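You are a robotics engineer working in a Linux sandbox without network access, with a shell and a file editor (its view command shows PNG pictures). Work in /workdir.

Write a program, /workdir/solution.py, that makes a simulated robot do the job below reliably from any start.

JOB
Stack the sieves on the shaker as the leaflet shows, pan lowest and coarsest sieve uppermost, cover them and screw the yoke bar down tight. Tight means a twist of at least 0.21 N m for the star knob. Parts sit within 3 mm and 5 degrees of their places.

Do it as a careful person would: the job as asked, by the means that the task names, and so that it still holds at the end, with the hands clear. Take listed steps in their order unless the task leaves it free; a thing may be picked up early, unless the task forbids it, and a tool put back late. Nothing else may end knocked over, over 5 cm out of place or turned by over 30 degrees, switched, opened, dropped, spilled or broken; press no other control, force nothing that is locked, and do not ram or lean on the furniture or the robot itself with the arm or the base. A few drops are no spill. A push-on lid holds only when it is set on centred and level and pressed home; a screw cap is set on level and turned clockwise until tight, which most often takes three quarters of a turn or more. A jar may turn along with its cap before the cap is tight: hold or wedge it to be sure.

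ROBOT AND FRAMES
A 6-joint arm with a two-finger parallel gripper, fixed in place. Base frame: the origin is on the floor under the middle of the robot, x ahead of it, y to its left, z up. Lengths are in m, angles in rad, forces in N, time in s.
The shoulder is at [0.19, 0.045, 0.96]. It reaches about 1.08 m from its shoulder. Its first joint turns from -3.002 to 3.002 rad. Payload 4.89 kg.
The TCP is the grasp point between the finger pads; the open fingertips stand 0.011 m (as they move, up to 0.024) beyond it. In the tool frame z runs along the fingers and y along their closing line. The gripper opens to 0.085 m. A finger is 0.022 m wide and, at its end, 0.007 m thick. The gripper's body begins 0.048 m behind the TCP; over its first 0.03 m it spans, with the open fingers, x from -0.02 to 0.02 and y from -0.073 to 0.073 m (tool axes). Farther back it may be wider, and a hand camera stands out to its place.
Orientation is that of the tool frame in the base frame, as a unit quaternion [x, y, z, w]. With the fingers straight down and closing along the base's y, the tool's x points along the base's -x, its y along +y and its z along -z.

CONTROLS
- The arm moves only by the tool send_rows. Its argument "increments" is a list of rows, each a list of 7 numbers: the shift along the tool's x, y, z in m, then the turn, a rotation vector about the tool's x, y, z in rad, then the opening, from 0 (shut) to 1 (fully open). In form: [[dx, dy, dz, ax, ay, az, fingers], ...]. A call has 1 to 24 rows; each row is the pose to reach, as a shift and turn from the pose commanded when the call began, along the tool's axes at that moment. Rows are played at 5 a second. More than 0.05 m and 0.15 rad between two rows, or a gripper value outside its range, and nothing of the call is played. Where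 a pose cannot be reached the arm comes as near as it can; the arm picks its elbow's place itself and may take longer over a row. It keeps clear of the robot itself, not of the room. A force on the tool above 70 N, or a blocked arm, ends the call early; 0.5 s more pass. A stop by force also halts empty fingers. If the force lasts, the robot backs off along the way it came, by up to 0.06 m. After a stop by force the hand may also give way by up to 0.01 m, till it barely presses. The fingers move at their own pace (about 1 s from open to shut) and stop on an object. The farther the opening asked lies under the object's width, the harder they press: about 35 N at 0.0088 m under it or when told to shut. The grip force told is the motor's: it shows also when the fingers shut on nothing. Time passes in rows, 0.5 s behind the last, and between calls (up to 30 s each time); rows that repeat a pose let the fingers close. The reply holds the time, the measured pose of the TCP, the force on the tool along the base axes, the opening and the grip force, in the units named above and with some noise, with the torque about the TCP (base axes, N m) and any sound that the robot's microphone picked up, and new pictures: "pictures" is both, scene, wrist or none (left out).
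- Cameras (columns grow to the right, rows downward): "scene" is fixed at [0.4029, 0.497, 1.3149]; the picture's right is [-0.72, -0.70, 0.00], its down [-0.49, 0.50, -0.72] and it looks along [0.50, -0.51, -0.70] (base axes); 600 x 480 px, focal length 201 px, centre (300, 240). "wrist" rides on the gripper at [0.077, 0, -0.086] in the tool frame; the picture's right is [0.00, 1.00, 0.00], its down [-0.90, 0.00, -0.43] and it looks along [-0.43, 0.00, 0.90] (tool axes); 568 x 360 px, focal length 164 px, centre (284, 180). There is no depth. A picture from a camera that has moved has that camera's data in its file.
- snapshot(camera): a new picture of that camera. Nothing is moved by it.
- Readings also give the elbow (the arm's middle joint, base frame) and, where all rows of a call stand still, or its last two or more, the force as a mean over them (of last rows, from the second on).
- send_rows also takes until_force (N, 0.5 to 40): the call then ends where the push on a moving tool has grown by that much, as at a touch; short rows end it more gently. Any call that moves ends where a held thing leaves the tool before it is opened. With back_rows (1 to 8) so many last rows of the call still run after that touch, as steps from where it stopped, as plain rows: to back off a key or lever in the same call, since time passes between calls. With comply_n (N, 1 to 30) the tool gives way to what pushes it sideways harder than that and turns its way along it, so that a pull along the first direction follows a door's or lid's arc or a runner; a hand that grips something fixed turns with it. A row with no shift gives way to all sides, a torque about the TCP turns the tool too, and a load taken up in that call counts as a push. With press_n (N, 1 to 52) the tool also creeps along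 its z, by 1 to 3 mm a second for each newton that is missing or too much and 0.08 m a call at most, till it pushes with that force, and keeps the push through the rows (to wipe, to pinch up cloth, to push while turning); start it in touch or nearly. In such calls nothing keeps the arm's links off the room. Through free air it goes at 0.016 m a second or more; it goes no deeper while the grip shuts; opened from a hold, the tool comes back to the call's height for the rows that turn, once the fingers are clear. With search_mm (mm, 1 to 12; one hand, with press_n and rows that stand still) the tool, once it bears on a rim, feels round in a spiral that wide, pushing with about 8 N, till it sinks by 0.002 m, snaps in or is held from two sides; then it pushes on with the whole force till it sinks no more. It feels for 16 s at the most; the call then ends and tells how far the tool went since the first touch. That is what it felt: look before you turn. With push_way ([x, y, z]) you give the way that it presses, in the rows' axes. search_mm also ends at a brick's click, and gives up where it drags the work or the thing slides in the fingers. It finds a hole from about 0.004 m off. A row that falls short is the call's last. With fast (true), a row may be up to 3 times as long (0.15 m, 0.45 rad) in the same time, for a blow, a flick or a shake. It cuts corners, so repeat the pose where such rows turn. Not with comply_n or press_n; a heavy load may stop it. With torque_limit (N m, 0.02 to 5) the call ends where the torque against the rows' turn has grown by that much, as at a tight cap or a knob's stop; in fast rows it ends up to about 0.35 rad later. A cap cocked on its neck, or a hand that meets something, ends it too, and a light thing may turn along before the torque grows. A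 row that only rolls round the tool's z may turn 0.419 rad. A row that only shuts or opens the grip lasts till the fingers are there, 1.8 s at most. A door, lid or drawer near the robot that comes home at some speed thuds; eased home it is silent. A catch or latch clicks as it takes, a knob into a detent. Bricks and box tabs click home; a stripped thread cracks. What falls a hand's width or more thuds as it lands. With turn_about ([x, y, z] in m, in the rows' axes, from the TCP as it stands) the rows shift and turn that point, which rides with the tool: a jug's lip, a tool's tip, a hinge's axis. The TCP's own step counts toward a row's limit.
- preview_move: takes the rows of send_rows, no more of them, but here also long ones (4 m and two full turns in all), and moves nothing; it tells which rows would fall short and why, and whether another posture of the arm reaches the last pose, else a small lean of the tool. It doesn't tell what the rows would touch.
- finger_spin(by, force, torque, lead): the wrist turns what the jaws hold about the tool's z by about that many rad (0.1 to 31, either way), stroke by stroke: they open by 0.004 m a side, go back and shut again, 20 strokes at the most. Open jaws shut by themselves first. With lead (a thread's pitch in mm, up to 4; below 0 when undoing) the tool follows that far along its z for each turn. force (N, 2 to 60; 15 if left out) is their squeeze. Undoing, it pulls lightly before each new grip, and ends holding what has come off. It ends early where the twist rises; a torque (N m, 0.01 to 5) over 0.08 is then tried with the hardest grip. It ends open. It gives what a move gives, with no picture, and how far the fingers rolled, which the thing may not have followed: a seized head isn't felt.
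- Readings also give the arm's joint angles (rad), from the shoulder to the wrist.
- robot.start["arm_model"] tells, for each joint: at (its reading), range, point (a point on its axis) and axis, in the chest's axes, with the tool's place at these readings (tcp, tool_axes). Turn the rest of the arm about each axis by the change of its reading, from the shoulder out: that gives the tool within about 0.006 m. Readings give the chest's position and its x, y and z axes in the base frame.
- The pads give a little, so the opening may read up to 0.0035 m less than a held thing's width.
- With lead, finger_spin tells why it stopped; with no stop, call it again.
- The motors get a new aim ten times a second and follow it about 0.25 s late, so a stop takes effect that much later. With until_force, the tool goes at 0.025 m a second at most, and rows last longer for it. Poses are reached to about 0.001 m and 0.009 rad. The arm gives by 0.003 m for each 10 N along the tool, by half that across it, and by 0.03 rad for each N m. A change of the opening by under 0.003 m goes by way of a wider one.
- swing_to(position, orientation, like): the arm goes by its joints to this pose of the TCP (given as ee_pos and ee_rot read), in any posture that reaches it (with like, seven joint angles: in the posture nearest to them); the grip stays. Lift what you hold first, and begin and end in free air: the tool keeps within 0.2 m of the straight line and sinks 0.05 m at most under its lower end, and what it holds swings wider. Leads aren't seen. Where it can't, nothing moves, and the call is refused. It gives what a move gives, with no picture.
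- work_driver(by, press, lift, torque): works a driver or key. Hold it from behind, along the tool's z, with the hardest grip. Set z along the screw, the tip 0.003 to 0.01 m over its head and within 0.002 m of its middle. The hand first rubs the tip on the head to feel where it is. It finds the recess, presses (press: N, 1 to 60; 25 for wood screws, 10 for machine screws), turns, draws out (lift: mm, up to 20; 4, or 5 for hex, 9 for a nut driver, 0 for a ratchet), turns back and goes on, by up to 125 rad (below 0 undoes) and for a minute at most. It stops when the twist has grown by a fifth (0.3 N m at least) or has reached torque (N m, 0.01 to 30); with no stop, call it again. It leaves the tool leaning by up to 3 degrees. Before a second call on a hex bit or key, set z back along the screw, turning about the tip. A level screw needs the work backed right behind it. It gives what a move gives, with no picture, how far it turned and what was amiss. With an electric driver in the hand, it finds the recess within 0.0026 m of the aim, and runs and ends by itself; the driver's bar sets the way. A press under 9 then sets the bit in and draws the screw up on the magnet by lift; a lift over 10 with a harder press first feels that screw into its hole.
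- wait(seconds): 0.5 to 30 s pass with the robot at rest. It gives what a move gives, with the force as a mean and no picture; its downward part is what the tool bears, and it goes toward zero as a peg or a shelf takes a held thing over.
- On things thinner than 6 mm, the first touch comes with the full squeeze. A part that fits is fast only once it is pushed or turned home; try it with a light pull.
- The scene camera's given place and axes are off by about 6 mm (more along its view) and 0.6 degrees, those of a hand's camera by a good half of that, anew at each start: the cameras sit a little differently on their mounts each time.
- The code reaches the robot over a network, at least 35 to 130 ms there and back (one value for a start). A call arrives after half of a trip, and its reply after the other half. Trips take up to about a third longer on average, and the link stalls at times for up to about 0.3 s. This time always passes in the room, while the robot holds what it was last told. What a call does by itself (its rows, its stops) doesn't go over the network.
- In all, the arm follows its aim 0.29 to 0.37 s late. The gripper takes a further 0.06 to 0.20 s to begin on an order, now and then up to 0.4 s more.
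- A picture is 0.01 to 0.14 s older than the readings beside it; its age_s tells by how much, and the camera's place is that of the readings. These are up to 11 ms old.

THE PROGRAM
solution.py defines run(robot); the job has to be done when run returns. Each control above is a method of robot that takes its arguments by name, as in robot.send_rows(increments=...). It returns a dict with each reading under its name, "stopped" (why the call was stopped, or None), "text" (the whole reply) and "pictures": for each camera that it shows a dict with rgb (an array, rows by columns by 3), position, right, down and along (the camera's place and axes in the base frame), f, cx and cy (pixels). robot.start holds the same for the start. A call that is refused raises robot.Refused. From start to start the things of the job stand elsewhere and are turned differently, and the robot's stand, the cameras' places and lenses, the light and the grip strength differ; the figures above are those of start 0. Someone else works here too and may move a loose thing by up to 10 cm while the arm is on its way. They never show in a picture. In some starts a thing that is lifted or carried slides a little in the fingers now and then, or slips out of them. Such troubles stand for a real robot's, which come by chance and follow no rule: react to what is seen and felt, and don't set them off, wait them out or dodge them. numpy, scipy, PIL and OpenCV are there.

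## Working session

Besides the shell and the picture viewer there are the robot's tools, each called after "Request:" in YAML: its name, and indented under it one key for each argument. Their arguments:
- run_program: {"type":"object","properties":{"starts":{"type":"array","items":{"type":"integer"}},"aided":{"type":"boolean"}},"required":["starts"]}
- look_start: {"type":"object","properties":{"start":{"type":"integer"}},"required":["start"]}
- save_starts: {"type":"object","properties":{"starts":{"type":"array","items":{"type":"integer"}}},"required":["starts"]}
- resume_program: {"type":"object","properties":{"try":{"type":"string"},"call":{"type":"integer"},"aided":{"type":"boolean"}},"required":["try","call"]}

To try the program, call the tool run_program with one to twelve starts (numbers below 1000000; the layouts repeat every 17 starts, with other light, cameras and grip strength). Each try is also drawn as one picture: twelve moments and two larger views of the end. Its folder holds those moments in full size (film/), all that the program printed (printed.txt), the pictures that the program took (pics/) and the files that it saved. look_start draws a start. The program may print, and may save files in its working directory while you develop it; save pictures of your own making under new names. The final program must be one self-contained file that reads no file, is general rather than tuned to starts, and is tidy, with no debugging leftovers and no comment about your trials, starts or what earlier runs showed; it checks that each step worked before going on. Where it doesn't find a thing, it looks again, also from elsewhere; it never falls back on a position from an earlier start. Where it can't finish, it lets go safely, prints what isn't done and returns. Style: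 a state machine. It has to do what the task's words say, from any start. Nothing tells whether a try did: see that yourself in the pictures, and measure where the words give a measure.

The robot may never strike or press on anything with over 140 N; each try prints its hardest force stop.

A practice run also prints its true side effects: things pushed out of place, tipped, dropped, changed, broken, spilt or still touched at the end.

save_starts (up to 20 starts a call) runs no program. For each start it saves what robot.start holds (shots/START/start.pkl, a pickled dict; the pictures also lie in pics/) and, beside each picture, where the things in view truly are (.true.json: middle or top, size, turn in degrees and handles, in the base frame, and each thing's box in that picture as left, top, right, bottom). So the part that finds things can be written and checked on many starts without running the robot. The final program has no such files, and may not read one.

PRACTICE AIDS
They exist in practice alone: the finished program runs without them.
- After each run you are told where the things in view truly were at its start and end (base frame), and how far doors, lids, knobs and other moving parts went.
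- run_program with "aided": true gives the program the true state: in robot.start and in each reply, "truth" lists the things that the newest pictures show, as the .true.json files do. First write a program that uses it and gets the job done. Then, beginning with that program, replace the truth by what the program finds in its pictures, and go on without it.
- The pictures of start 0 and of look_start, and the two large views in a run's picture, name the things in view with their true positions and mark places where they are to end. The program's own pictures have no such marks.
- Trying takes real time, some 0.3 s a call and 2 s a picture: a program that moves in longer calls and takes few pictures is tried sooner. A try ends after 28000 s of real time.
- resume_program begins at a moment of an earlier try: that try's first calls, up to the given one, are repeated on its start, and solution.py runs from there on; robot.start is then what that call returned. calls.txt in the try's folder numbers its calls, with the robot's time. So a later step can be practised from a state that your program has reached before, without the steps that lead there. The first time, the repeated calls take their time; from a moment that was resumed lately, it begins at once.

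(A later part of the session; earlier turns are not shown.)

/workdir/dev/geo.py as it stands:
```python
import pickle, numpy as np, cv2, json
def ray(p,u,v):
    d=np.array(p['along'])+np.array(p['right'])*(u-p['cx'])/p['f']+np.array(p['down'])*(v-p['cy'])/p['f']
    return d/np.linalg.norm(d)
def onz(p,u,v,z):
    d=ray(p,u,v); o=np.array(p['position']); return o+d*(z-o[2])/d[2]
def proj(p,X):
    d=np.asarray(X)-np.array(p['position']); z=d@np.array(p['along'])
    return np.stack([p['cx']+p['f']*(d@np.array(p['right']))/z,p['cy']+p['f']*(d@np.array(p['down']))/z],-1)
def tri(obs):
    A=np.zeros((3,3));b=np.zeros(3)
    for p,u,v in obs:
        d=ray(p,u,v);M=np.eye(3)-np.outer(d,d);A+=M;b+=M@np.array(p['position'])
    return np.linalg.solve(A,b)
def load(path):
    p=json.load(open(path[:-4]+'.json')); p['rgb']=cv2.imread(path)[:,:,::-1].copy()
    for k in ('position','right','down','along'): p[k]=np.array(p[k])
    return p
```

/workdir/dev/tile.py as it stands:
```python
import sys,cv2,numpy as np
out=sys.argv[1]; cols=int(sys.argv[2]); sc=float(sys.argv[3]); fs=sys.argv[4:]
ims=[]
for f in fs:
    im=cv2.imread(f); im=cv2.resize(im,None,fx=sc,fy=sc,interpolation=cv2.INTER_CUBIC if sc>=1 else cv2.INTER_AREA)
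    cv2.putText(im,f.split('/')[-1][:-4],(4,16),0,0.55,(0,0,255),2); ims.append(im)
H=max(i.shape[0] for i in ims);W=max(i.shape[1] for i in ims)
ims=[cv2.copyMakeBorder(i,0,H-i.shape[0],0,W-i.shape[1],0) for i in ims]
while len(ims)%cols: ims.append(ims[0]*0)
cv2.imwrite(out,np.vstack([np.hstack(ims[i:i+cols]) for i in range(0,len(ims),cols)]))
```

View /workdir/viz/a.png

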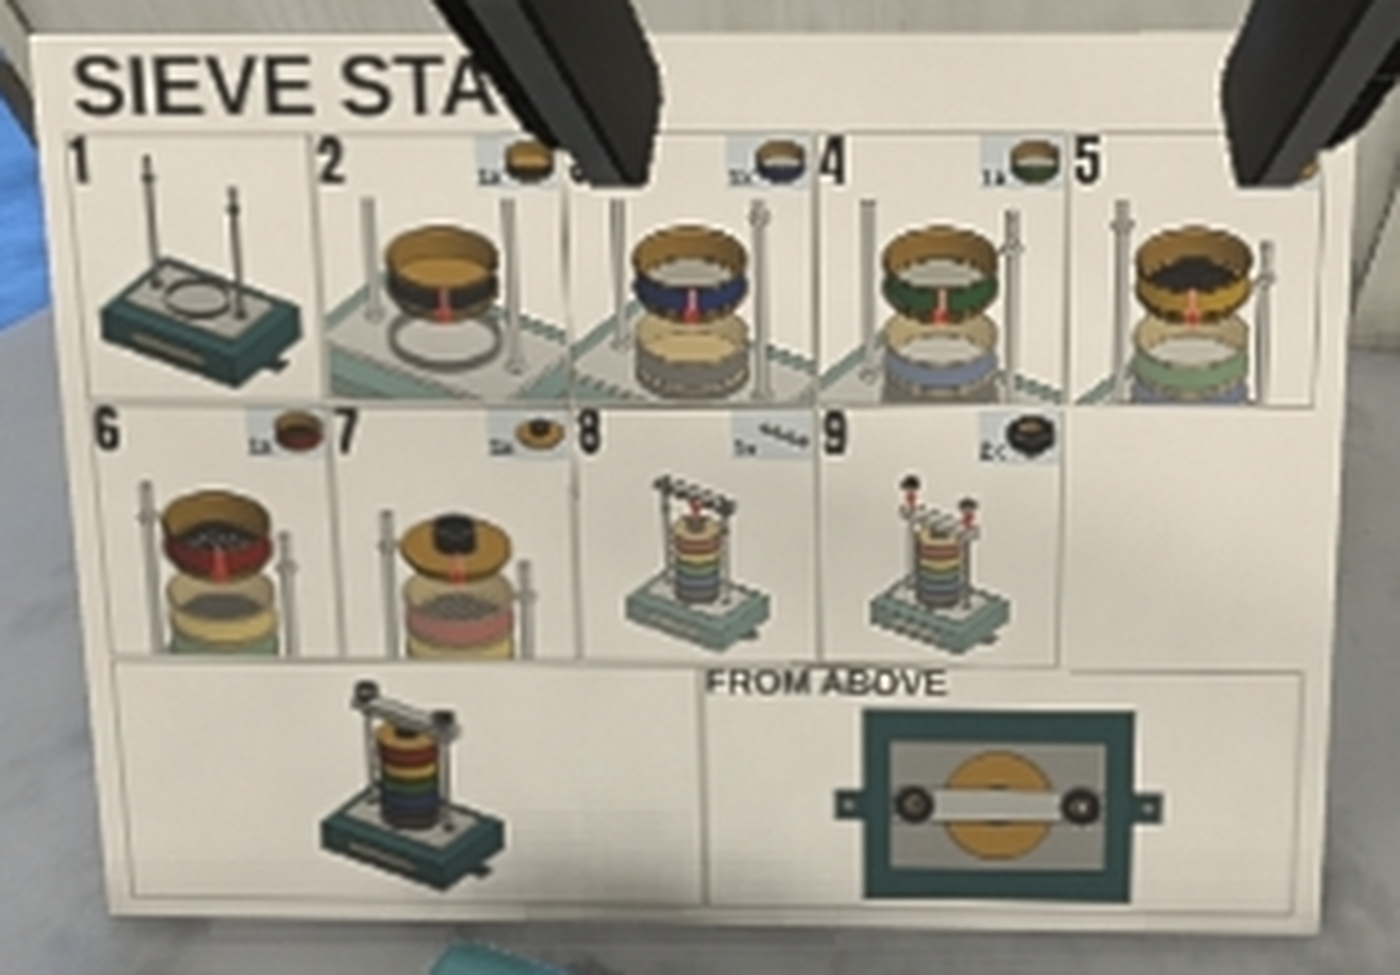

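View /workdir/viz/b.png

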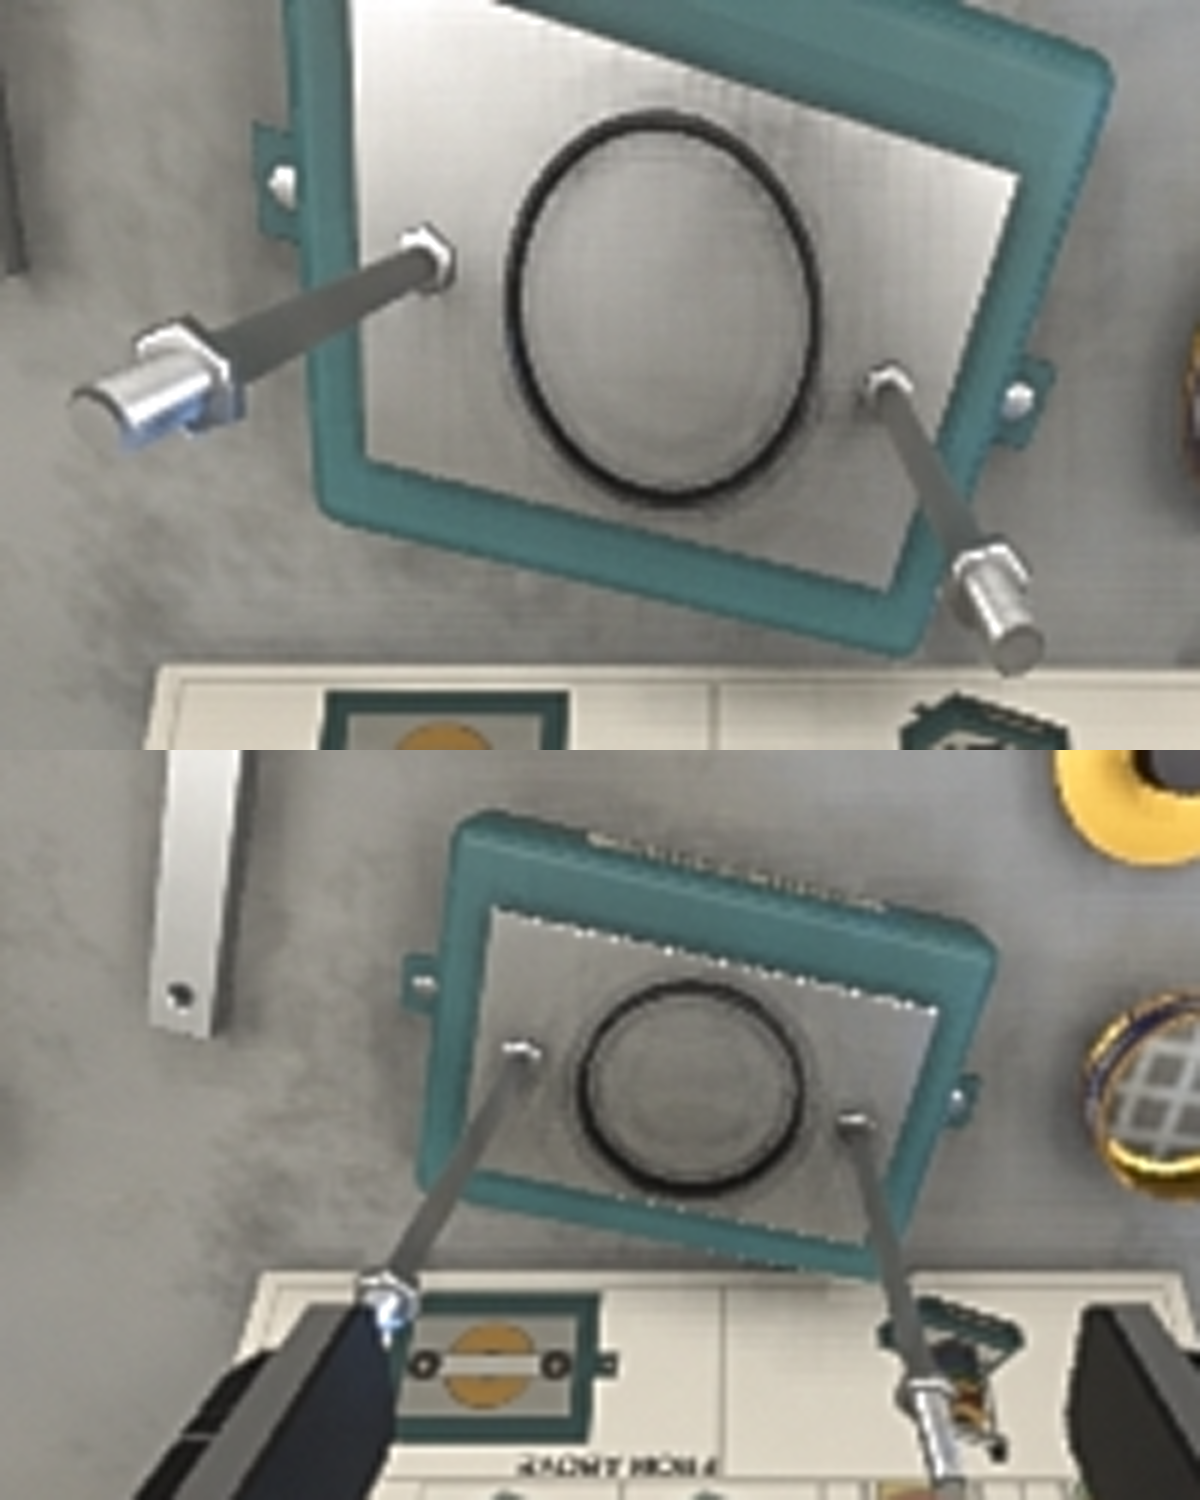

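```bash
cd /workdir; python3 -c "
import sys; sys.path.insert(0,'dev')
from geo import *
np.set_printoptions(precision=4,suppress=True)
A=load('runs/003_start1/pics/001_wrist.png');B=load('runs/003_start1/pics/006_wrist.png');C=load('runs/003_start1/pics/008_wrist.png')
a=lambda x,y:(A,160+(x+.5)/6-.5,(y+.5)/6-.5)
b=lambda x,y:(B,160+(x+.5)/6-.5,115+(y-750+.5)/6-.5)
P={}
P['rodL']=tri([a(425,260),b(520,1055)]);P['rodR']=tri([a(888,387),b(855,1125)])
P['nutL']=tri([a(190,375),b(387,1297)]);P['nutR']=tri([a(990,580),b(927,1395)])
P['topR']=tri([a(1020,650),b(950,1487)])
P['pl FR']=tri([a(1018,177),b(940,1012)]);P['pl BL']=tri([a(365,457),b(465,1172)]);P['pl BR']=tri([a(885,592),b(870,1250)])
P['tabL']=tri([a(283,185),b(425,985)]);P['tabR']=tri([a(1018,400),b(958,1100)])
P['base FR']=tri([a(1105,70),b(990,945)]);P['base BL']=tri([a(325,505),b(420,1185)])
for k,v in P.items(): print(k,v)
print(np.linalg.norm(P['rodL']-P['rodR']),np.linalg.norm(P['nutL']-P['nutR']),np.linalg.norm(P['pl FR']-P['pl BR']),np.linalg.norm(P['pl BL']-P['pl BR']))
for z in (.795,.80,.805):
  q=[onz(*a(x,y),z) for x,y in [(512,290),(815,320),(660,120),(670,498)]];print(z,np.linalg.norm(q[0]-q[1]),np.linalg.norm(q[2]-q[3]),np.mean(q,0))
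"

```

```text
rodL [0.6841 0.1664 0.7882]
rodR [0.594  0.2543 0.7917]
nutL [0.6809 0.1666 0.9456]
nutR [0.5929 0.2548 0.945 ]
topR [0.5933 0.2549 0.9735]
pl FR [0.5471 0.2334 0.7872]
pl BL [0.725  0.1894 0.8017]
pl BR [0.6166 0.3018 0.7953]
tabL [0.7184 0.1307 0.7398]
tabR [0.5586 0.292  0.7363]
base FR [0.5187 0.229  0.7652]
base BL [0.7572 0.1918 0.7753]
0.12588343051965023 0.12454366427899431 0.09784562119331282 0.1562235080401103
0.795 0.07895314964167369 0.07921806060706783 [0.6365 0.2091 0.795 ]
0.8 0.0777373635369359 0.07799819518349116 [0.6359 0.2087 0.8   ]
0.805 0.07652157743219803 0.07677832975991447 [0.6353 0.2084 0.805 ]
```

```bash
cd /workdir; cat > dev/base.py <<'E'
import numpy as np, cv2, pickle
from scipy.spatial.transform import Rotation as Rot
np.set_printoptions(precision=4,suppress=True,linewidth=160)
def down(yaw):
    """tool x (camera side) points along yaw"""
    c,s=np.cos(yaw),np.sin(yaw)
    return np.array([[c,s,0],[s,-c,0],[0,0,-1.]])
class Arm:
    def __init__(s,robot):
        s.robot=robot; s.take(robot.start); s.g=min(1.0,robot.start['opening']/0.085); s.sync()
        if robot.start['grasp_force']>5: s.g=0
    def sync(s): s.cp,s.cR=s.p.copy(),s.R.copy()
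    def take(s,r):
        s.r=r; s.p=np.array(r['ee_pos']); s.R=Rot.from_quat(r['ee_rot']).as_matrix(); return r
    def go(s,p=None,R=None,g=None,step=0.04,turn=0.12,hold=1,**kw):
        if R is None: R=s.cR
        if p is None: p=s.cp
        if g is not None: s.g=g
        p=np.array(p,float)
        while True:
            d=s.cR.T@(p-s.cp); w=Rot.from_matrix(s.cR.T@R).as_rotvec()
            n=max(1,int(np.ceil(max(np.linalg.norm(d)/step,np.linalg.norm(w)/turn))))
            m=min(n,24-hold)
            rows=[[*(d*k/n),*(w*k/n),s.g] for k in range(1,m+1)]
            last=m==n
            if last: rows+= [rows[-1]]*hold
            k2=dict(kw)
            if not last: k2.pop('pictures',None)
            r=s.take(s.robot.send_rows(increments=[[float(x) for x in q] for q in rows],**k2))
            s.cp=s.cp+s.cR@(d*m/n); s.cR=s.cR@Rot.from_rotvec(w*m/n).as_matrix()
            if r['stopped']:
                print('STOP',r['stopped']); s.sync(); return r
            if last: return r
    def show(s,tag=''):
        r=s.r; print(tag,'t',r['clock'],'p',s.p,'err',(s.p-s.cp)*1000,'rot',Rot.from_matrix(s.R@s.cR.T).as_rotvec(),'F',r['force'],'M',r['moment'],'op',r['opening'],'gf',r['grasp_force'],r.get('sound',''))
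CT=np.array([[0,1,0],[-0.903,0,-0.4296],[-0.4296,0,0.903]]).T
def lookpose(target,dist,az,tilt):
    """camera looks at target from azimuth az (direction from target to camera), tilt from vertical"""
    a=np.array([np.cos(az),np.sin(az),0]); along=-a*np.sin(tilt)-np.array([0,0,np.cos(tilt)])
    right=np.array([np.sin(az),-np.cos(az),0]); dn=np.cross(along,right)
    C=np.stack([right,dn,along],1)
    R=Rot.from_matrix(C@CT.T).as_matrix()
    return np.array(target)-along*dist-R@np.array([0.077,0,-0.086]),R
E
cat dev/base.py > solution.py; cat >> solution.py <<'E'
def run(robot):
    a=Arm(robot)
    S=np.array([0.637,0.210,0.79])
    for az in (180,135,90,45,135,225,270,315):
        for z in (1.01,):
            R=down(np.radians(az))
            p=np.array([S[0],S[1],z])-R[:,0]*0.05
            if abs(az-225)>130: p[2]=1.04
            a.go([a.cp[0],a.cp[1],1.06]);a.go([p[0],p[1],1.06],R)
            a.go(p,R,hold=1); a.show('h1')
            r=a.go(p,R,hold=3,pictures='wrist'); a.show('h4')
    a.go([a.cp[0],a.cp[1],1.10])
    for az,tilt,d in ((270,0,0.33),(225,0,0.33),(180,0,0.33),(180,45,0.33),(225,45,0.33),(270,45,0.33)):
        p,R=lookpose(S+[0,0,0.05],d,np.radians(az),np.radians(tilt))
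        r=a.go(p,R,hold=3,pictures='wrist'); a.show('t')
    a.go([0.5,0.1,1.08],down(np.radians(225)))
    for az in (225,180,270):
        p,R=lookpose(S+[0,0,0.15],0.16,np.radians(az),np.radians(45)); p[2]=max(p[2],1.0)
        r=a.go(p,R,hold=3,pictures='wrist'); a.show('t')
    a.go([0.5,0.1,1.1],down(np.radians(225)))
    for g in (0.5,0.25,0):
        a.go(g=g,hold=5,pictures='wrist'); a.show('g')
    print(a.r.keys())
E
```

```text
(no output)
```

Request:
run_program:
  starts: [1]
  aided: true

```text
start 1: the program ran to its end; ended at 92 s after 47 calls; force stops 0; side effects: none; picture: runs/004_start1/film.png
truly, at the start (base frame, m): catch pan middle [0.85, -0.13, 0.757], turned -96.0 degrees; dust sieve middle [0.473, 0.332, 0.757], turned -41.0 degrees; sand sieve middle [0.945, 0.036, 0.757], turned 54.0 degrees; grit sieve middle [0.304, 0.262, 0.757], turned -104.0 degrees; gravel sieve middle [0.581, 0.021, 0.757], turned -52.0 degrees; sieve cover middle [0.426, 0.204, 0.755], turned -121.0 degrees; yoke bar middle [0.744, 0.044, 0.748], turned 40.0 degrees; star knob middle [0.345, 0.357, 0.749], turned 25.0 degrees; star knob middle [0.38, 0.525, 0.749], turned -45.0 degrees
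truly, at the end (base frame, m): catch pan middle [0.85, -0.13, 0.757], turned -96.0 degrees; dust sieve middle [0.473, 0.332, 0.757], turned -41.0 degrees; sand sieve middle [0.945, 0.036, 0.757], turned 54.0 degrees; grit sieve middle [0.304, 0.262, 0.757], turned -104.0 degrees; gravel sieve middle [0.581, 0.021, 0.757], turned -52.0 degrees; sieve cover middle [0.426, 0.204, 0.755], turned -121.0 degrees; yoke bar middle [0.744, 0.044, 0.748], turned 40.0 degrees; star knob middle [0.345, 0.357, 0.749], turned 25.0 degrees; star knob middle [0.38, 0.525, 0.749], turned -45.0 degrees
f 0.0 
h4 t 46.1 p [0.6366 0.2615 1.0099] err [-0.4  1.5 -0.1] rot [ 0.0028 -0.     -0.0028] F [0.3, 0.5, 0.2] M [0.02, 0.0, -0.01] op 0.0851 gf 0.1 
h1 t 51.0 p [0.6013 0.2461 1.01  ] err [-0.3447  0.7447  0.    ] rot [ 0.0037 -0.0015 -0.0023] F [0.4, 0.0, 1.0] M [-0.02, 0.0, 0.0] op 0.0851 gf 0.0 
h4 t 52.5 p [0.6013 0.2461 1.0101] err [-0.3447  0.7447  0.1   ] rot [ 0.0037 -0.0015 -0.0023] F [0.2, 0.7, 0.3] M [0.01, 0.01, 0.01] op 0.0851 gf 0.0 
t t 56.9 p [0.6379 0.2436 1.06  ] err [0.9    1.014  0.7391] rot [-0.0006 -0.0006 -0.0028] F [-0.1, 0.4, 0.2] M [-0.04, -0.01, 0.04] op 0.0851 gf 0.0 
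t t 59.5 p [0.6609 0.2326 1.0585] err [ 0.8582 -0.4418 -0.7609] rot [-0.0025 -0.0019  0.0022] F [0.3, -0.5, -0.6] M [-0.03, -0.03, -0.02] op 0.0851 gf 0.1 
t t 62.2 p [0.6696 0.2099 1.0589] err [ 0.014  -0.1    -0.3609] rot [ 0.0015  0.0056 -0.0024] F [-0.3, 0.4, -1.1] M [0.04, 0.01, 0.01] op 0.0851 gf 0.0 
t t 64.9 p [0.5046 0.2099 1.017 ] err [-0.4009 -0.1    -1.0826] rot [-0.0016  0.0018 -0.0023] F [0.6, 0.9, -0.6] M [0.03, -0.03, 0.01] op 0.0851 gf 0.1 
t t 67.6 p [0.5445 0.1172 1.0177] err [ 0.8375  0.5375 -0.3826] rot [-0.0054 -0.0022 -0.0016] F [0.2, 0.6, 0.4] M [-0.02, 0.01, 0.0] op 0.0851 gf 0.1 
t t 70.3 p [0.6358 0.0783 1.018 ] err [-1.2     0.2991 -0.0826] rot [ 0.001  -0.0037 -0.0035] F [0.0, -0.1, 0.2] M [-0.02, -0.02, 0.01] op 0.0851 gf 0.0 
t t 75.1 p [0.6286 0.1979 1.0001] err [-0.0625 -3.7625  0.1   ] rot [-0.0004  0.002  -0.0023] F [-0.3, 0.7, 0.2] M [-0.01, 0.01, 0.02] op 0.0851 gf 0.0 
t t 77.8 p [0.6246 0.2094 0.9999] err [-0.6091 -0.6    -0.1   ] rot [ 0.0059 -0.0005  0.001 ] F [-0.6, 0.6, 0.0] M [0.01, 0.01, 0.02] op 0.0851 gf 0.1 
t t 81.9 p [0.6365 0.1988 0.9997] err [-0.5     0.5909 -0.3   ] rot [ 0.0013 -0.0016  0.0012] F [0.3, 0.1, -0.9] M [0.04, 0.0, -0.02] op 0.0851 gf 0.0 
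g t 86.8 p [0.4994 0.1003 1.1005] err [-0.6  0.3  0.5] rot [-0.0008  0.0018  0.0031] F [0.0, -0.7, 0.0] M [-0.03, 0.02, -0.04] op 0.0427 gf 0.0 
g t 89.1 p [0.4994 0.1003 1.1005] err [-0.6  0.3  0.5] rot [-0.0008  0.0018  0.0031] F [0.4, 0.8, -0.2] M [-0.01, -0.01, 0.01] op 0.0207 gf 0.0 
g t 91.6 p [0.4994 0.1003 1.1005] err [-0.6  0.3  0.5] rot [-0.0008  0.0018  0.0031] F [-0.8, -0.7, 0.6] M [0.0, 0.0, 0.06] op 0.0 gf 19.9 
dict_keys(['stopped', 'text', 'clock', 'ee_pos', 'ee_rot', 'force', 'mean force', 'moment', 'opening', 'grasp_force', 'joint angles', 'elbow', "joints allow a turn about the tool's z of", 'chest position', 'chest axes', 'truth', 'pictures'])
```

```bash
cd /workdir; F=(runs/004_start1/pics/*wrist.png); echo ${#F[@]}; python3 dev/tile.py viz/a.png 4 0.8 ${F[@]:1:20}; grep h4 runs/004_start1/printed.txt | cut -c1-110
```

```text
21
h4 t 6.1 p [0.6856 0.2099 1.0108] err [-1.4 -0.1  0.8] rot [0. 0. 0.] F [-0.5, -0.4, 0.8] M [-0.01, 0.02, -0.0
h4 t 12.4 p [0.6726 0.1756 1.0096] err [ 0.2447  0.9553 -0.4   ] rot [ 0.0018 -0.0008  0.004 ] F [-0.7, 0.7, 0
h4 t 18.6 p [0.6374 0.1606 1.0414] err [0.4 0.6 1.4] rot [-0.0028  0.     -0.0028] F [-0.3, 0.0, 0.5] M [0.0, 
h4 t 24.5 p [0.6015 0.1745 1.0416] err [-0.1447 -0.1447  1.6   ] rot [-0.0018 -0.0008  0.005 ] F [-0.3, 0.8, -
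h4 t 32.0 p [0.671  0.1757 1.0093] err [-1.3553  1.0553 -0.7   ] rot [-0.0018  0.0008  0.0014] F [0.7, -0.5, -
h4 t 39.8 p [0.6697 0.2451 1.0099] err [-2.6553 -0.2553 -0.1   ] rot [0.     0.     0.0005] F [0.5, 0.5, -0.9]
h4 t 46.1 p [0.6366 0.2615 1.0099] err [-0.4  1.5 -0.1] rot [ 0.0028 -0.     -0.0028] F [0.3, 0.5, 0.2] M [0.0
h4 t 52.5 p [0.6013 0.2461 1.0101] err [-0.3447  0.7447  0.1   ] rot [ 0.0037 -0.0015 -0.0023] F [0.2, 0.7, 0.
```

View /workdir/viz/a.png

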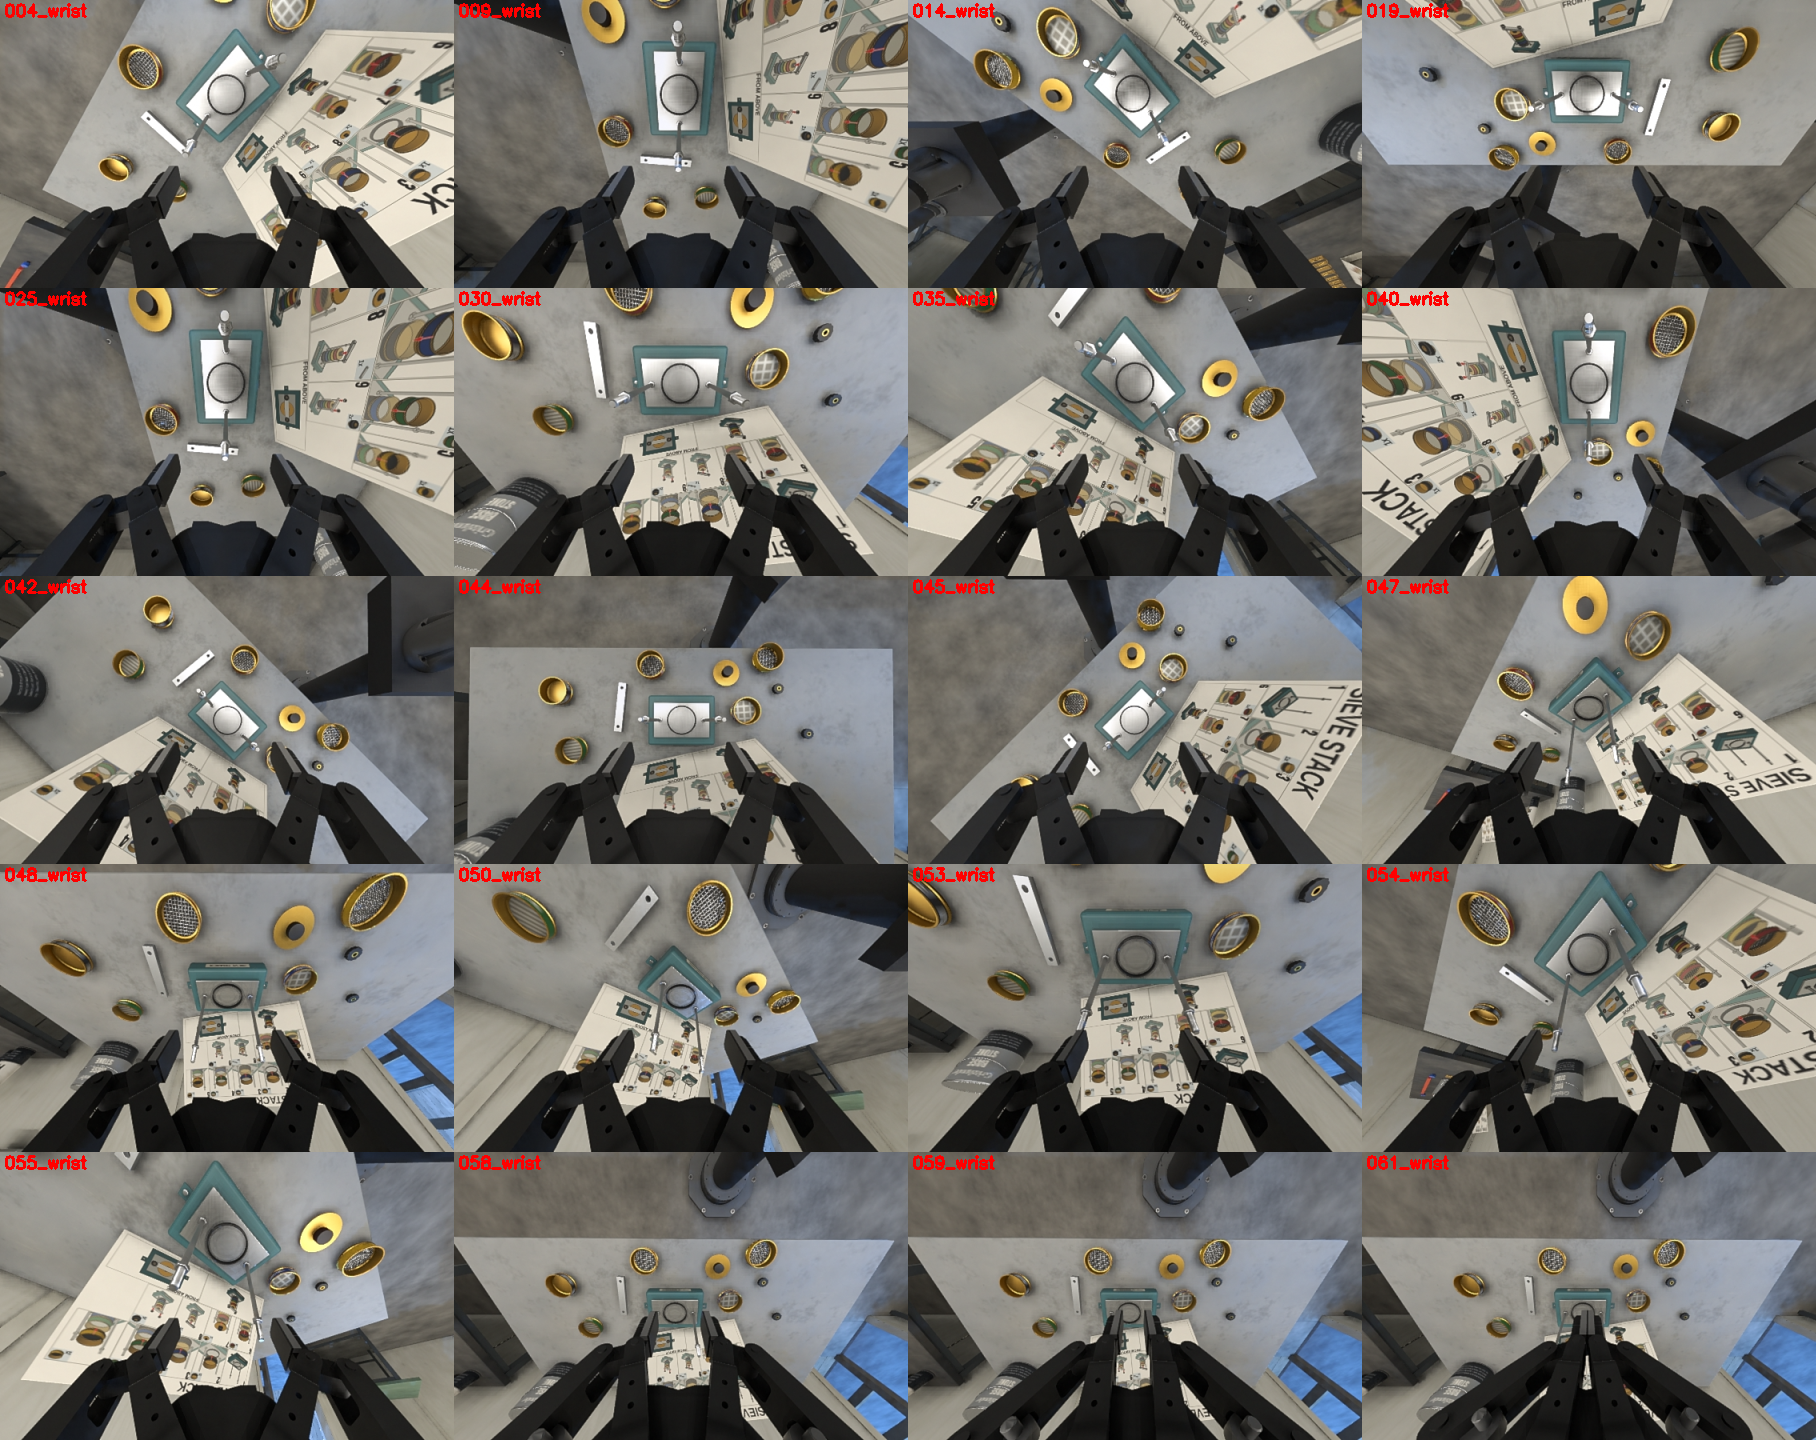

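```bash
cd /workdir; cat > dev/ba.py <<'E'
import sys,glob; sys.path.insert(0,'dev')
from geo import *
from scipy.optimize import least_squares
from scipy.spatial.transform import Rotation as Rot
np.set_printoptions(precision=4,suppress=True,linewidth=160)
F=sorted(glob.glob('runs/004_start1/pics/*wrist.png'))[1:18]
P=[load(f) for f in F]
g=np.array([cv2.cvtColor(p['rgb'],cv2.COLOR_RGB2GRAY) for p in P])
hand=(g.max(0)<75).astype(np.uint8); hand=cv2.dilate(hand,np.ones((9,9)))
sift=cv2.SIFT_create(contrastThreshold=0.02,enable_precise_upscale=True)
K=[sift.detectAndCompute(x,(1-hand)*255) for x in g]
I=[];J=[];U=[];V=[]
for i in range(len(P)):
  for j in range(i):
    m=cv2.BFMatcher().knnMatch(K[i][1],K[j][1],k=2)
    for a,b in m:
      if a.distance<0.7*b.distance:
        u=K[i][0][a.queryIdx].pt;v=K[j][0][a.trainIdx].pt
        if K[i][0][a.queryIdx].size>8: continue
        X=tri([(P[i],*u),(P[j],*v)])
        if np.linalg.norm(proj(P[i],X)-u)+np.linalg.norm(proj(P[j],X)-v)<8 and 0.7<X[2]<1.05: I.append(i);J.append(j);U.append(u);V.append(v)
I,J,U,V=map(np.array,(I,J,U,V));print(len(I))
C=np.array([np.stack([p['right'],p['down'],p['along']],1) for p in P]);O=np.array([p['position'] for p in P])
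def res(x):
    dR=Rot.from_rotvec(x[3:6]).as_matrix(); f=163.8*(1+(x[6] if len(x)>6 else 0)); k=x[7] if len(x)>7 else 0
    c=np.array([283.5,179.5])+(x[8:10] if len(x)>8 else 0)
    Cc=C@dR;Oc=O+C@x[:3]
    if len(x)>10:
        e=x[10:].reshape(-1,6); Oc=Oc+e[:,:3]; Cc=Rot.from_rotvec(e[:,3:]).as_matrix()@Cc
    def rays(I,U):
        n=(U-c)/f; n=n*(1+k*(n**2).sum(1,keepdims=True)); d=np.c_[n,np.ones(len(n))]
        return np.einsum('nij,nj->ni',Cc[I],d)
    a=rays(I,U);b=rays(J,V);t=Oc[J]-Oc[I]
    e=(np.cross(a,b)*t).sum(1); ga=np.einsum('nij,ni->nj',Cc[I],np.cross(b,t))[:,:2]; gb=np.einsum('nij,ni->nj',Cc[J],np.cross(t,a))[:,:2]
    r=f*e/np.sqrt((ga**2).sum(1)+(gb**2).sum(1))
    if len(x)>10: r=np.r_[r,x[10:]/0.001*0.3]
    return r
for n in (6,7,8,10,10+6*len(P)):
    s=least_squares(res,np.zeros(n),loss='soft_l1',f_scale=0.3,x_scale='jac')
    sd=np.sqrt(np.diag(np.linalg.inv(s.jac.T@s.jac)))*0.3
    print(n,np.median(abs(s.fun[:len(I)])),s.x[:10],'\n    sd',sd[:10])
print(s.x[10:].reshape(-1,6).std(0)*1000)
E
python3 dev/ba.py
```

```text
4571
6 0.15470545020016793 [ 0.0008  0.0006 -0.0015  0.0059  0.005   0.0017] 
    sd [0.0001 0.0001 0.0001 0.0002 0.0002 0.0002]
7 0.1542171208233504 [ 0.0008  0.0006 -0.0015  0.0059  0.005   0.0017  0.0001] 
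    sd [0.0001 0.0001 0.0002 0.0002 0.0002 0.0002 0.0006]
8 0.15317147720738147 [ 0.0007  0.0007 -0.0027  0.006   0.0051  0.0017  0.0029 -0.0023] 
    sd [0.0001 0.0001 0.0003 0.0002 0.0002 0.0002 0.0009 0.0005]
10 0.15476712259658357 [ 0.0003  0.0009 -0.0028  0.005   0.0041  0.0024  0.0032 -0.0016 -0.3313  0.2978] 
    sd [0.0001 0.0001 0.0003 0.0005 0.0003 0.0003 0.0009 0.0006 0.0522 0.1032]
112 0.13417661971182082 [-0.0003  0.0007 -0.0035  0.0046  0.0053  0.001   0.0064 -0.0024 -0.4596  0.2943] 
    sd [0.0004 0.0006 0.0016 0.0009 0.0009 0.0014 0.0021 0.0008 0.1033 0.1659]
[0.2979 0.3335 0.3587 1.2609 0.7613 0.8804]
```

```bash
cd /workdir; cat >> dev/geo.py <<'E'
from scipy.spatial.transform import Rotation as Rot
from scipy.optimize import least_squares
from scipy.ndimage import map_coordinates, gaussian_filter1d
np.set_printoptions(precision=4,suppress=True,linewidth=160)
def fix(p,x):
    p=dict(p);C=np.stack([p['right'],p['down'],p['along']],1)
    p['position']=p['position']+C@np.array(x[:3]);C=C@Rot.from_rotvec(x[3:6]).as_matrix()
    p['right'],p['down'],p['along']=C.T;p['cx']-=.5;p['cy']-=.5;return p
CAL1=[0.0008,0.0006,-0.0015,0.0059,0.005,0.0017]
def plane(p,o,ex,ey,w,h,res):
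    a=(np.arange(int(w/res))+.5)*res-w/2;b=(np.arange(int(h/res))+.5)*res-h/2
    X=np.array(o)+a[None,:,None]*np.array(ex)-b[:,None,None]*np.array(ey)
    uv=proj(p,X).astype(np.float32)
    return cv2.remap(p['rgb'],uv[...,0],uv[...,1],cv2.INTER_CUBIC)
E
cat > dev/m1.py <<'E'
import sys,glob; sys.path.insert(0,'dev')
from geo import *
F=sorted(glob.glob('runs/004_start1/pics/*wrist.png'))[1:18]
P=[fix(load(f),CAL1) for f in F]
def edges(p,X,T,chan,rng,sign=0):
    uv=proj(p,X);t=proj(p,X+T*1e-4)-uv;n=np.c_[t[:,1],-t[:,0]];n/=np.linalg.norm(n,axis=1,keepdims=True)
    s=np.arange(-rng,rng+.01,.25);Q=uv[:,None]+n[:,None]*s[None,:,None]
    v=map_coordinates(chan,[Q[...,1],Q[...,0]],order=1)
    g=gaussian_filter1d(v,2,axis=1,order=1) if sign!='valley' else -gaussian_filter1d(v,3,axis=1)
    g=abs(g) if sign==0 else g if sign=='valley' else g*sign
    k=np.clip(g.argmax(1),1,len(s)-2);i=np.arange(len(k));a,b,c=g[i,k-1],g[i,k],g[i,k+1]
    d=s[k]+.25*np.clip(.5*(a-c)/(a-2*b+c-1e-9),-1,1)
    return uv+n*d[:,None],n
def fit(model,x,chan,sign,views,rngs=(4,2,1.5)):
    x=np.array(x,float)
    for rng in rngs:
        X,T=model(x);obs=[edges(p,X,T,chan(p),rng,sign) for p in views]
        s=least_squares(lambda x:np.concatenate([((proj(p,model(x)[0])-q)*n).sum(1) for p,(q,n) in zip(views,obs)]),x,loss='cauchy',f_scale=.3,x_scale='jac');x=s.x
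    return x,np.median(abs(s.fun))
def circ(x):
    a=np.linspace(0,2*np.pi,90,endpoint=False);return np.c_[x[0]+x[3]*np.cos(a),x[1]+x[3]*np.sin(a),x[2]+0*a],np.c_[-np.sin(a),np.cos(a),0*a]
def rect(x):
    u=np.array([np.cos(x[3]),np.sin(x[3]),0]);v=np.array([-u[1],u[0],0]);s=np.linspace(-.85,.85,30)[:,None];c=x[:3];a,b=x[4]/2,x[5]/2
    return np.vstack([c+u*a+v*b*s,c-u*a+v*b*s,c+v*b+u*a*s,c-v*b+u*a*s]),np.repeat([v,-v,-u,u],30,0)
gray=lambda p:p['rgb'].mean(2)
teal=lambda p:(lambda r:(r[...,1]+r[...,2]-2*r[...,0])/(r.sum(2)+20))(p['rgb'].astype(float))
if __name__=='__main__':
  V=P[:11]
  print('ring',fit(circ,[.637,.21,.793,.0395],gray,'valley',V))
  for sg in (1,-1): print('ring edge',fit(circ,[.637,.21,.793,.0395],gray,sg,V))
  print('plate',fit(rect,[.637,.21,.79,-np.pi/4,.16,.1],teal,0,V))
  print('plate',fit(rect,[.637,.21,.79,-np.pi/4,.16,.1],gray,0,V))
  print('base',fit(rect,[.637,.21,.775,-np.pi/4,.2,.14],teal,0,V))
  c=[('pan',.85,-.13),('dust',.473,.332),('gravel',.581,.021),('grit',.304,.262)]
  u=np.array([1,-1,0])/2**.5;v=np.array([1,1,0])/2**.5
  ims=[plane(P[i],[.637,.21,.79],u,v,.28,.2,.0004) for i in (5,3,9,14)]
  cv2.imwrite('viz/a.png',np.vstack([np.hstack(ims[:2]),np.hstack(ims[2:])])[...,::-1])
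E
python3 dev/m1.py
```

```text
ring (array([0.6346, 0.2111, 0.7975, 0.0396]), np.float64(0.09970156244129487))
ring edge (array([0.6345, 0.211 , 0.7945, 0.038 ]), np.float64(0.08966255315043445))
ring edge (array([0.6346, 0.2111, 0.8   , 0.0413]), np.float64(0.0998066847623868))
plate (array([ 0.6345,  0.2109,  0.7946, -0.7876,  0.1602,  0.1005]), np.float64(0.11873828146291997))
plate (array([ 0.6345,  0.2109,  0.7938, -0.7871,  0.1584,  0.0984]), np.float64(0.11100796284745461))
base (array([ 0.6345,  0.211 ,  0.7784, -0.7876,  0.1976,  0.1474]), np.float64(0.09425939979972656))
```

View /workdir/viz/a.png

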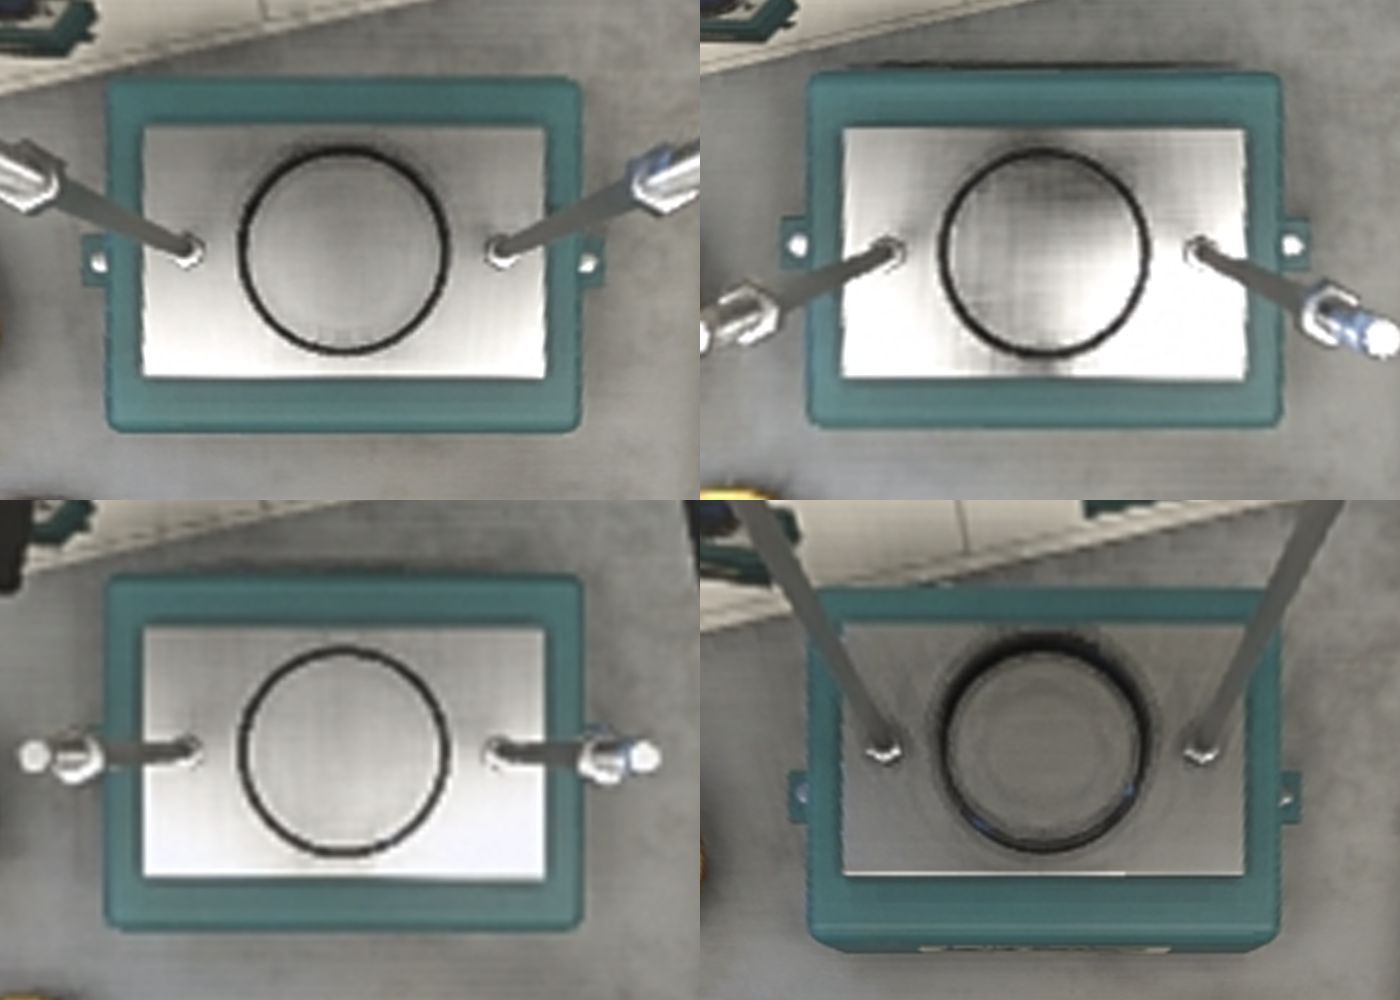

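```bash
cd /workdir; cat dev/base.py > solution.py; cat >> solution.py <<'E'
def unit(a): return np.array([np.cos(a),np.sin(a),0])
def run(robot):
    a=Arm(robot)
    S=np.array([0.6345,0.2110,0.0]); front=np.radians(224.9)
    def exact(p,R=None):
        a.go(p,R,hold=2)
        for i in range(2):
            e=np.array(p)-a.p
            if np.linalg.norm(e)<0.0004: break
            a.go(a.cp+e,hold=1); a.show('   corr')
    def find(name):
        r=robot.snapshot(camera='scene')
        return np.array([t for t in r['truth'] if t['name']==name][0]['centre'])
    a.go([0.55,0.1,1.06],down(np.pi))
    for k,name in enumerate(['catch pan','dust sieve','sand sieve','grit sieve','gravel sieve']):
        c=find(name)
        # tool y points from sieve centre to the grip
        R=down(np.radians(180 if name!='dust sieve' else 200))
        q=c+R[:,1]*0.040
        a.go([q[0],q[1],1.06],R,g=0.35)
        a.go([q[0],q[1],0.83],hold=2,pictures='wrist')
        c=np.array([t for t in a.r['truth'] if t['name']==name][0]['centre']); q=c+R[:,1]*0.040
        exact([q[0],q[1],0.83])
        a.go(a.cp+[0,0,0.781-0.83],step=0.015,hold=2); a.show('at rim')
        a.go(g=0,hold=4,pictures='wrist'); a.show('shut')
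        a.go(a.cp+[0,0,0.02],step=0.01,hold=3,pictures='wrist'); a.show('lifted')
        print([t for t in a.r['truth'] if t['name']==name])
        a.go([q[0],q[1],1.06])
        ga=front+np.radians(15)
        R=down(ga+np.pi/2) if False else down(ga-np.pi/2)
        print('y.radial',R[:,1]@unit(ga))
        if R[:,1]@unit(ga)<0: ga=front-np.radians(15); R=down(ga+np.pi/2)
        print('y.radial',R[:,1]@unit(ga))
        q=S+unit(ga)*0.040
        a.go([q[0],q[1],1.06],R)
        z=0.795+0.041+k*0.028
        a.go([q[0],q[1],z+0.03])
        exact([q[0],q[1],z+0.014]); a.go(hold=3,pictures='both'); a.show('hover')
        print([t for t in a.r['truth'] if t['name']==name])
        d=a.cp+[0,0,-0.025]
        r=a.go(d,step=0.002,until_force=5); a.show('touch'); print(r['text'].split('joint angles')[0][-300:])
        r=a.take(robot.wait(seconds=0.5)); a.show('wait')
        a.go(g=0.3,hold=2); a.show('open')
        a.go(a.cp+[0,0,0.06],step=0.02,hold=2,pictures='wrist')
        print([t for t in a.r['truth'] if t['name']==name])
        a.go([a.cp[0],a.cp[1],1.06])
E
```

```text
(no output)
```

Request:
run_program:
  starts: [1]
  aided: true

```text
start 1: the program ran to its end; ended at 193 s after 106 calls; force stops 0; side effects: none; picture: runs/005_start1/film.png
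truly, at the start (base frame, m): catch pan middle [0.85, -0.13, 0.757], turned -96.0 degrees; dust sieve middle [0.473, 0.332, 0.757], turned -41.0 degrees; sand sieve middle [0.945, 0.036, 0.757], turned 54.0 degrees; grit sieve middle [0.304, 0.262, 0.757], turned -104.0 degrees; gravel sieve middle [0.581, 0.021, 0.757], turned -52.0 degrees; sieve cover middle [0.426, 0.204, 0.755], turned -121.0 degrees; yoke bar middle [0.744, 0.044, 0.748], turned 40.0 degrees; star knob middle [0.345, 0.357, 0.749], turned 25.0 degrees; star knob middle [0.38, 0.525, 0.749], turned -45.0 degrees
truly, at the end (base frame, m): catch pan middle [0.634, 0.211, 0.81], turned 20.0 degrees; dust sieve middle [0.634, 0.211, 0.835], turned 59.0 degrees; sand sieve middle [0.633, 0.211, 0.86], turned -174.0 degrees; grit sieve middle [0.633, 0.211, 0.885], turned 14.0 degrees; gravel sieve middle [0.633, 0.21, 0.91], turned 71.0 degrees; sieve cover middle [0.426, 0.204, 0.755], turned -121.0 degrees; yoke bar middle [0.744, 0.044, 0.748], turned 40.0 degrees; star knob middle [0.345, 0.357, 0.749], turned 25.0 degrees; star knob middle [0.38, 0.525, 0.749], turned -45.0 degrees; leaflet middle [0.736, 0.39, 0.873], turned -32.0 degrees
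': 0, 'foot_top_z': [0.869, 0.902], 'handles': [[0.643, 0.172, 0.894]]}]
   corr t 163.8 p [0.5817 0.0606 0.8298] err [-1.1 -0.3  1.9] rot [0.004 0.    0.004] F [0.2, -0.1, 0.0] M [-0.01, 0.03, 0.02] op 0.03 gf 0.0 
   corr t 164.8 p [0.5815 0.0607 0.8288] err [-0.6 -0.6  0.7] rot [0.004 0.    0.004] F [0.7, -1.1, 0.0] M [-0.01, 0.0, -0.02] op 0.03 gf 0.1 
at rim t 166.7 p [0.5827 0.06   0.7823] err [ 0.6 -1.3  3.2] rot [0.004 0.    0.004] F [-0.5, -0.8, -0.4] M [0.01, 0.0, 0.0] op 0.03 gf 0.0 
shut t 168.8 p [0.5827 0.06   0.7813] err [ 0.6 -1.3  2.2] rot [0.004 0.    0.006] F [0.2, 0.6, 0.7] M [0.0, -0.04, 0.01] op 0.0049 gf 22.3 
lifted t 170.7 p [0.5822 0.0617 0.8001] err [0.1 0.4 1. ] rot [0.006 0.    0.004] F [0.1, -0.2, -1.6] M [0.03, -0.01, -0.02] op 0.0049 gf 21.7 
[{'name': 'gravel sieve', 'centre': [0.583, 0.022, 0.775], 'size': [0.084, 0.084, 0.033], 'yaw': -48.0, 'tilt': 0, 'foot_top_z': [0.758, 0.792], 'handles': [[0.554, -0.004, 0.783]]}]
y.radial -1.0
y.radial 0.9999999999999999
   corr t 181.3 p [0.6003 0.1917 0.961 ] err [0.3517 0.579  0.4   ] rot [ 0.0045 -0.0003 -0.0027] F [0.0, 0.5, -0.3] M [0.0, 0.03, -0.02] op 0.0049 gf 22.0 
   corr t 182.4 p [0.5991 0.1902 0.9622] err [-0.3724 -0.2815  0.6   ] rot [ 0.0045 -0.0003 -0.0027] F [-1.0, 1.0, -0.7] M [0.02, 0.05, -0.02] op 0.0049 gf 22.0 
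hover t 183.9 p [0.5992 0.1903 0.9621] err [-0.2724 -0.1815  0.5   ] rot [ 0.0045 -0.0003 -0.0027] F [0.4, -0.8, -0.9] M [-0.03, 0.04, -0.01] op 0.0049 gf 21.5 
[{'name': 'gravel sieve', 'centre': [0.633, 0.211, 0.937], 'size': [0.084, 0.084, 0.033], 'yaw': 71.0, 'tilt': 0, 'foot_top_z': [0.92, 0.954], 'handles': [[0.671, 0.198, 0.945]]}]
touch t 187.4 p [0.5996 0.1898 0.9372] err [ 0.1276 -0.6815  0.6   ] rot [ 0.0062 -0.0013 -0.0027] F [-0.4, 0.7, -1.1] M [-0.05, 0.01, 0.02] op 0.0049 gf 21.8 
clock: 187.4
ee_pos: [0.5996, 0.1898, 0.9372]
ee_rot: [0.865, -0.502, -0.001, -0.003]
force: [-0.4, 0.7, -1.1]
moment: [-0.05, 0.01, 0.02]
opening: 0.0049
grasp_force: 21.8

wait t 188.5 p [0.5996 0.1898 0.9373] err [ 0.1276 -0.6815  0.7   ] rot [ 0.0045 -0.0003 -0.0027] F [0.3, 0.5, -0.8] M [-0.02, 0.03, 0.0] op 0.0049 gf 21.9 
open t 190.2 p [0.5996 0.1898 0.9373] err [ 0.1276 -0.6815  0.7   ] rot [ 0.0045 -0.0003 -0.0027] F [-0.3, -0.2, -0.9] M [-0.02, -0.05, 0.02] op 0.0263 gf 0.0 
[{'name': 'gravel sieve', 'centre': [0.633, 0.21, 0.91], 'size': [0.084, 0.084, 0.033], 'yaw': 71.0, 'tilt': 0, 'foot_top_z': [0.894, 0.927], 'handles': [[0.671, 0.197, 0.919]]}]
```

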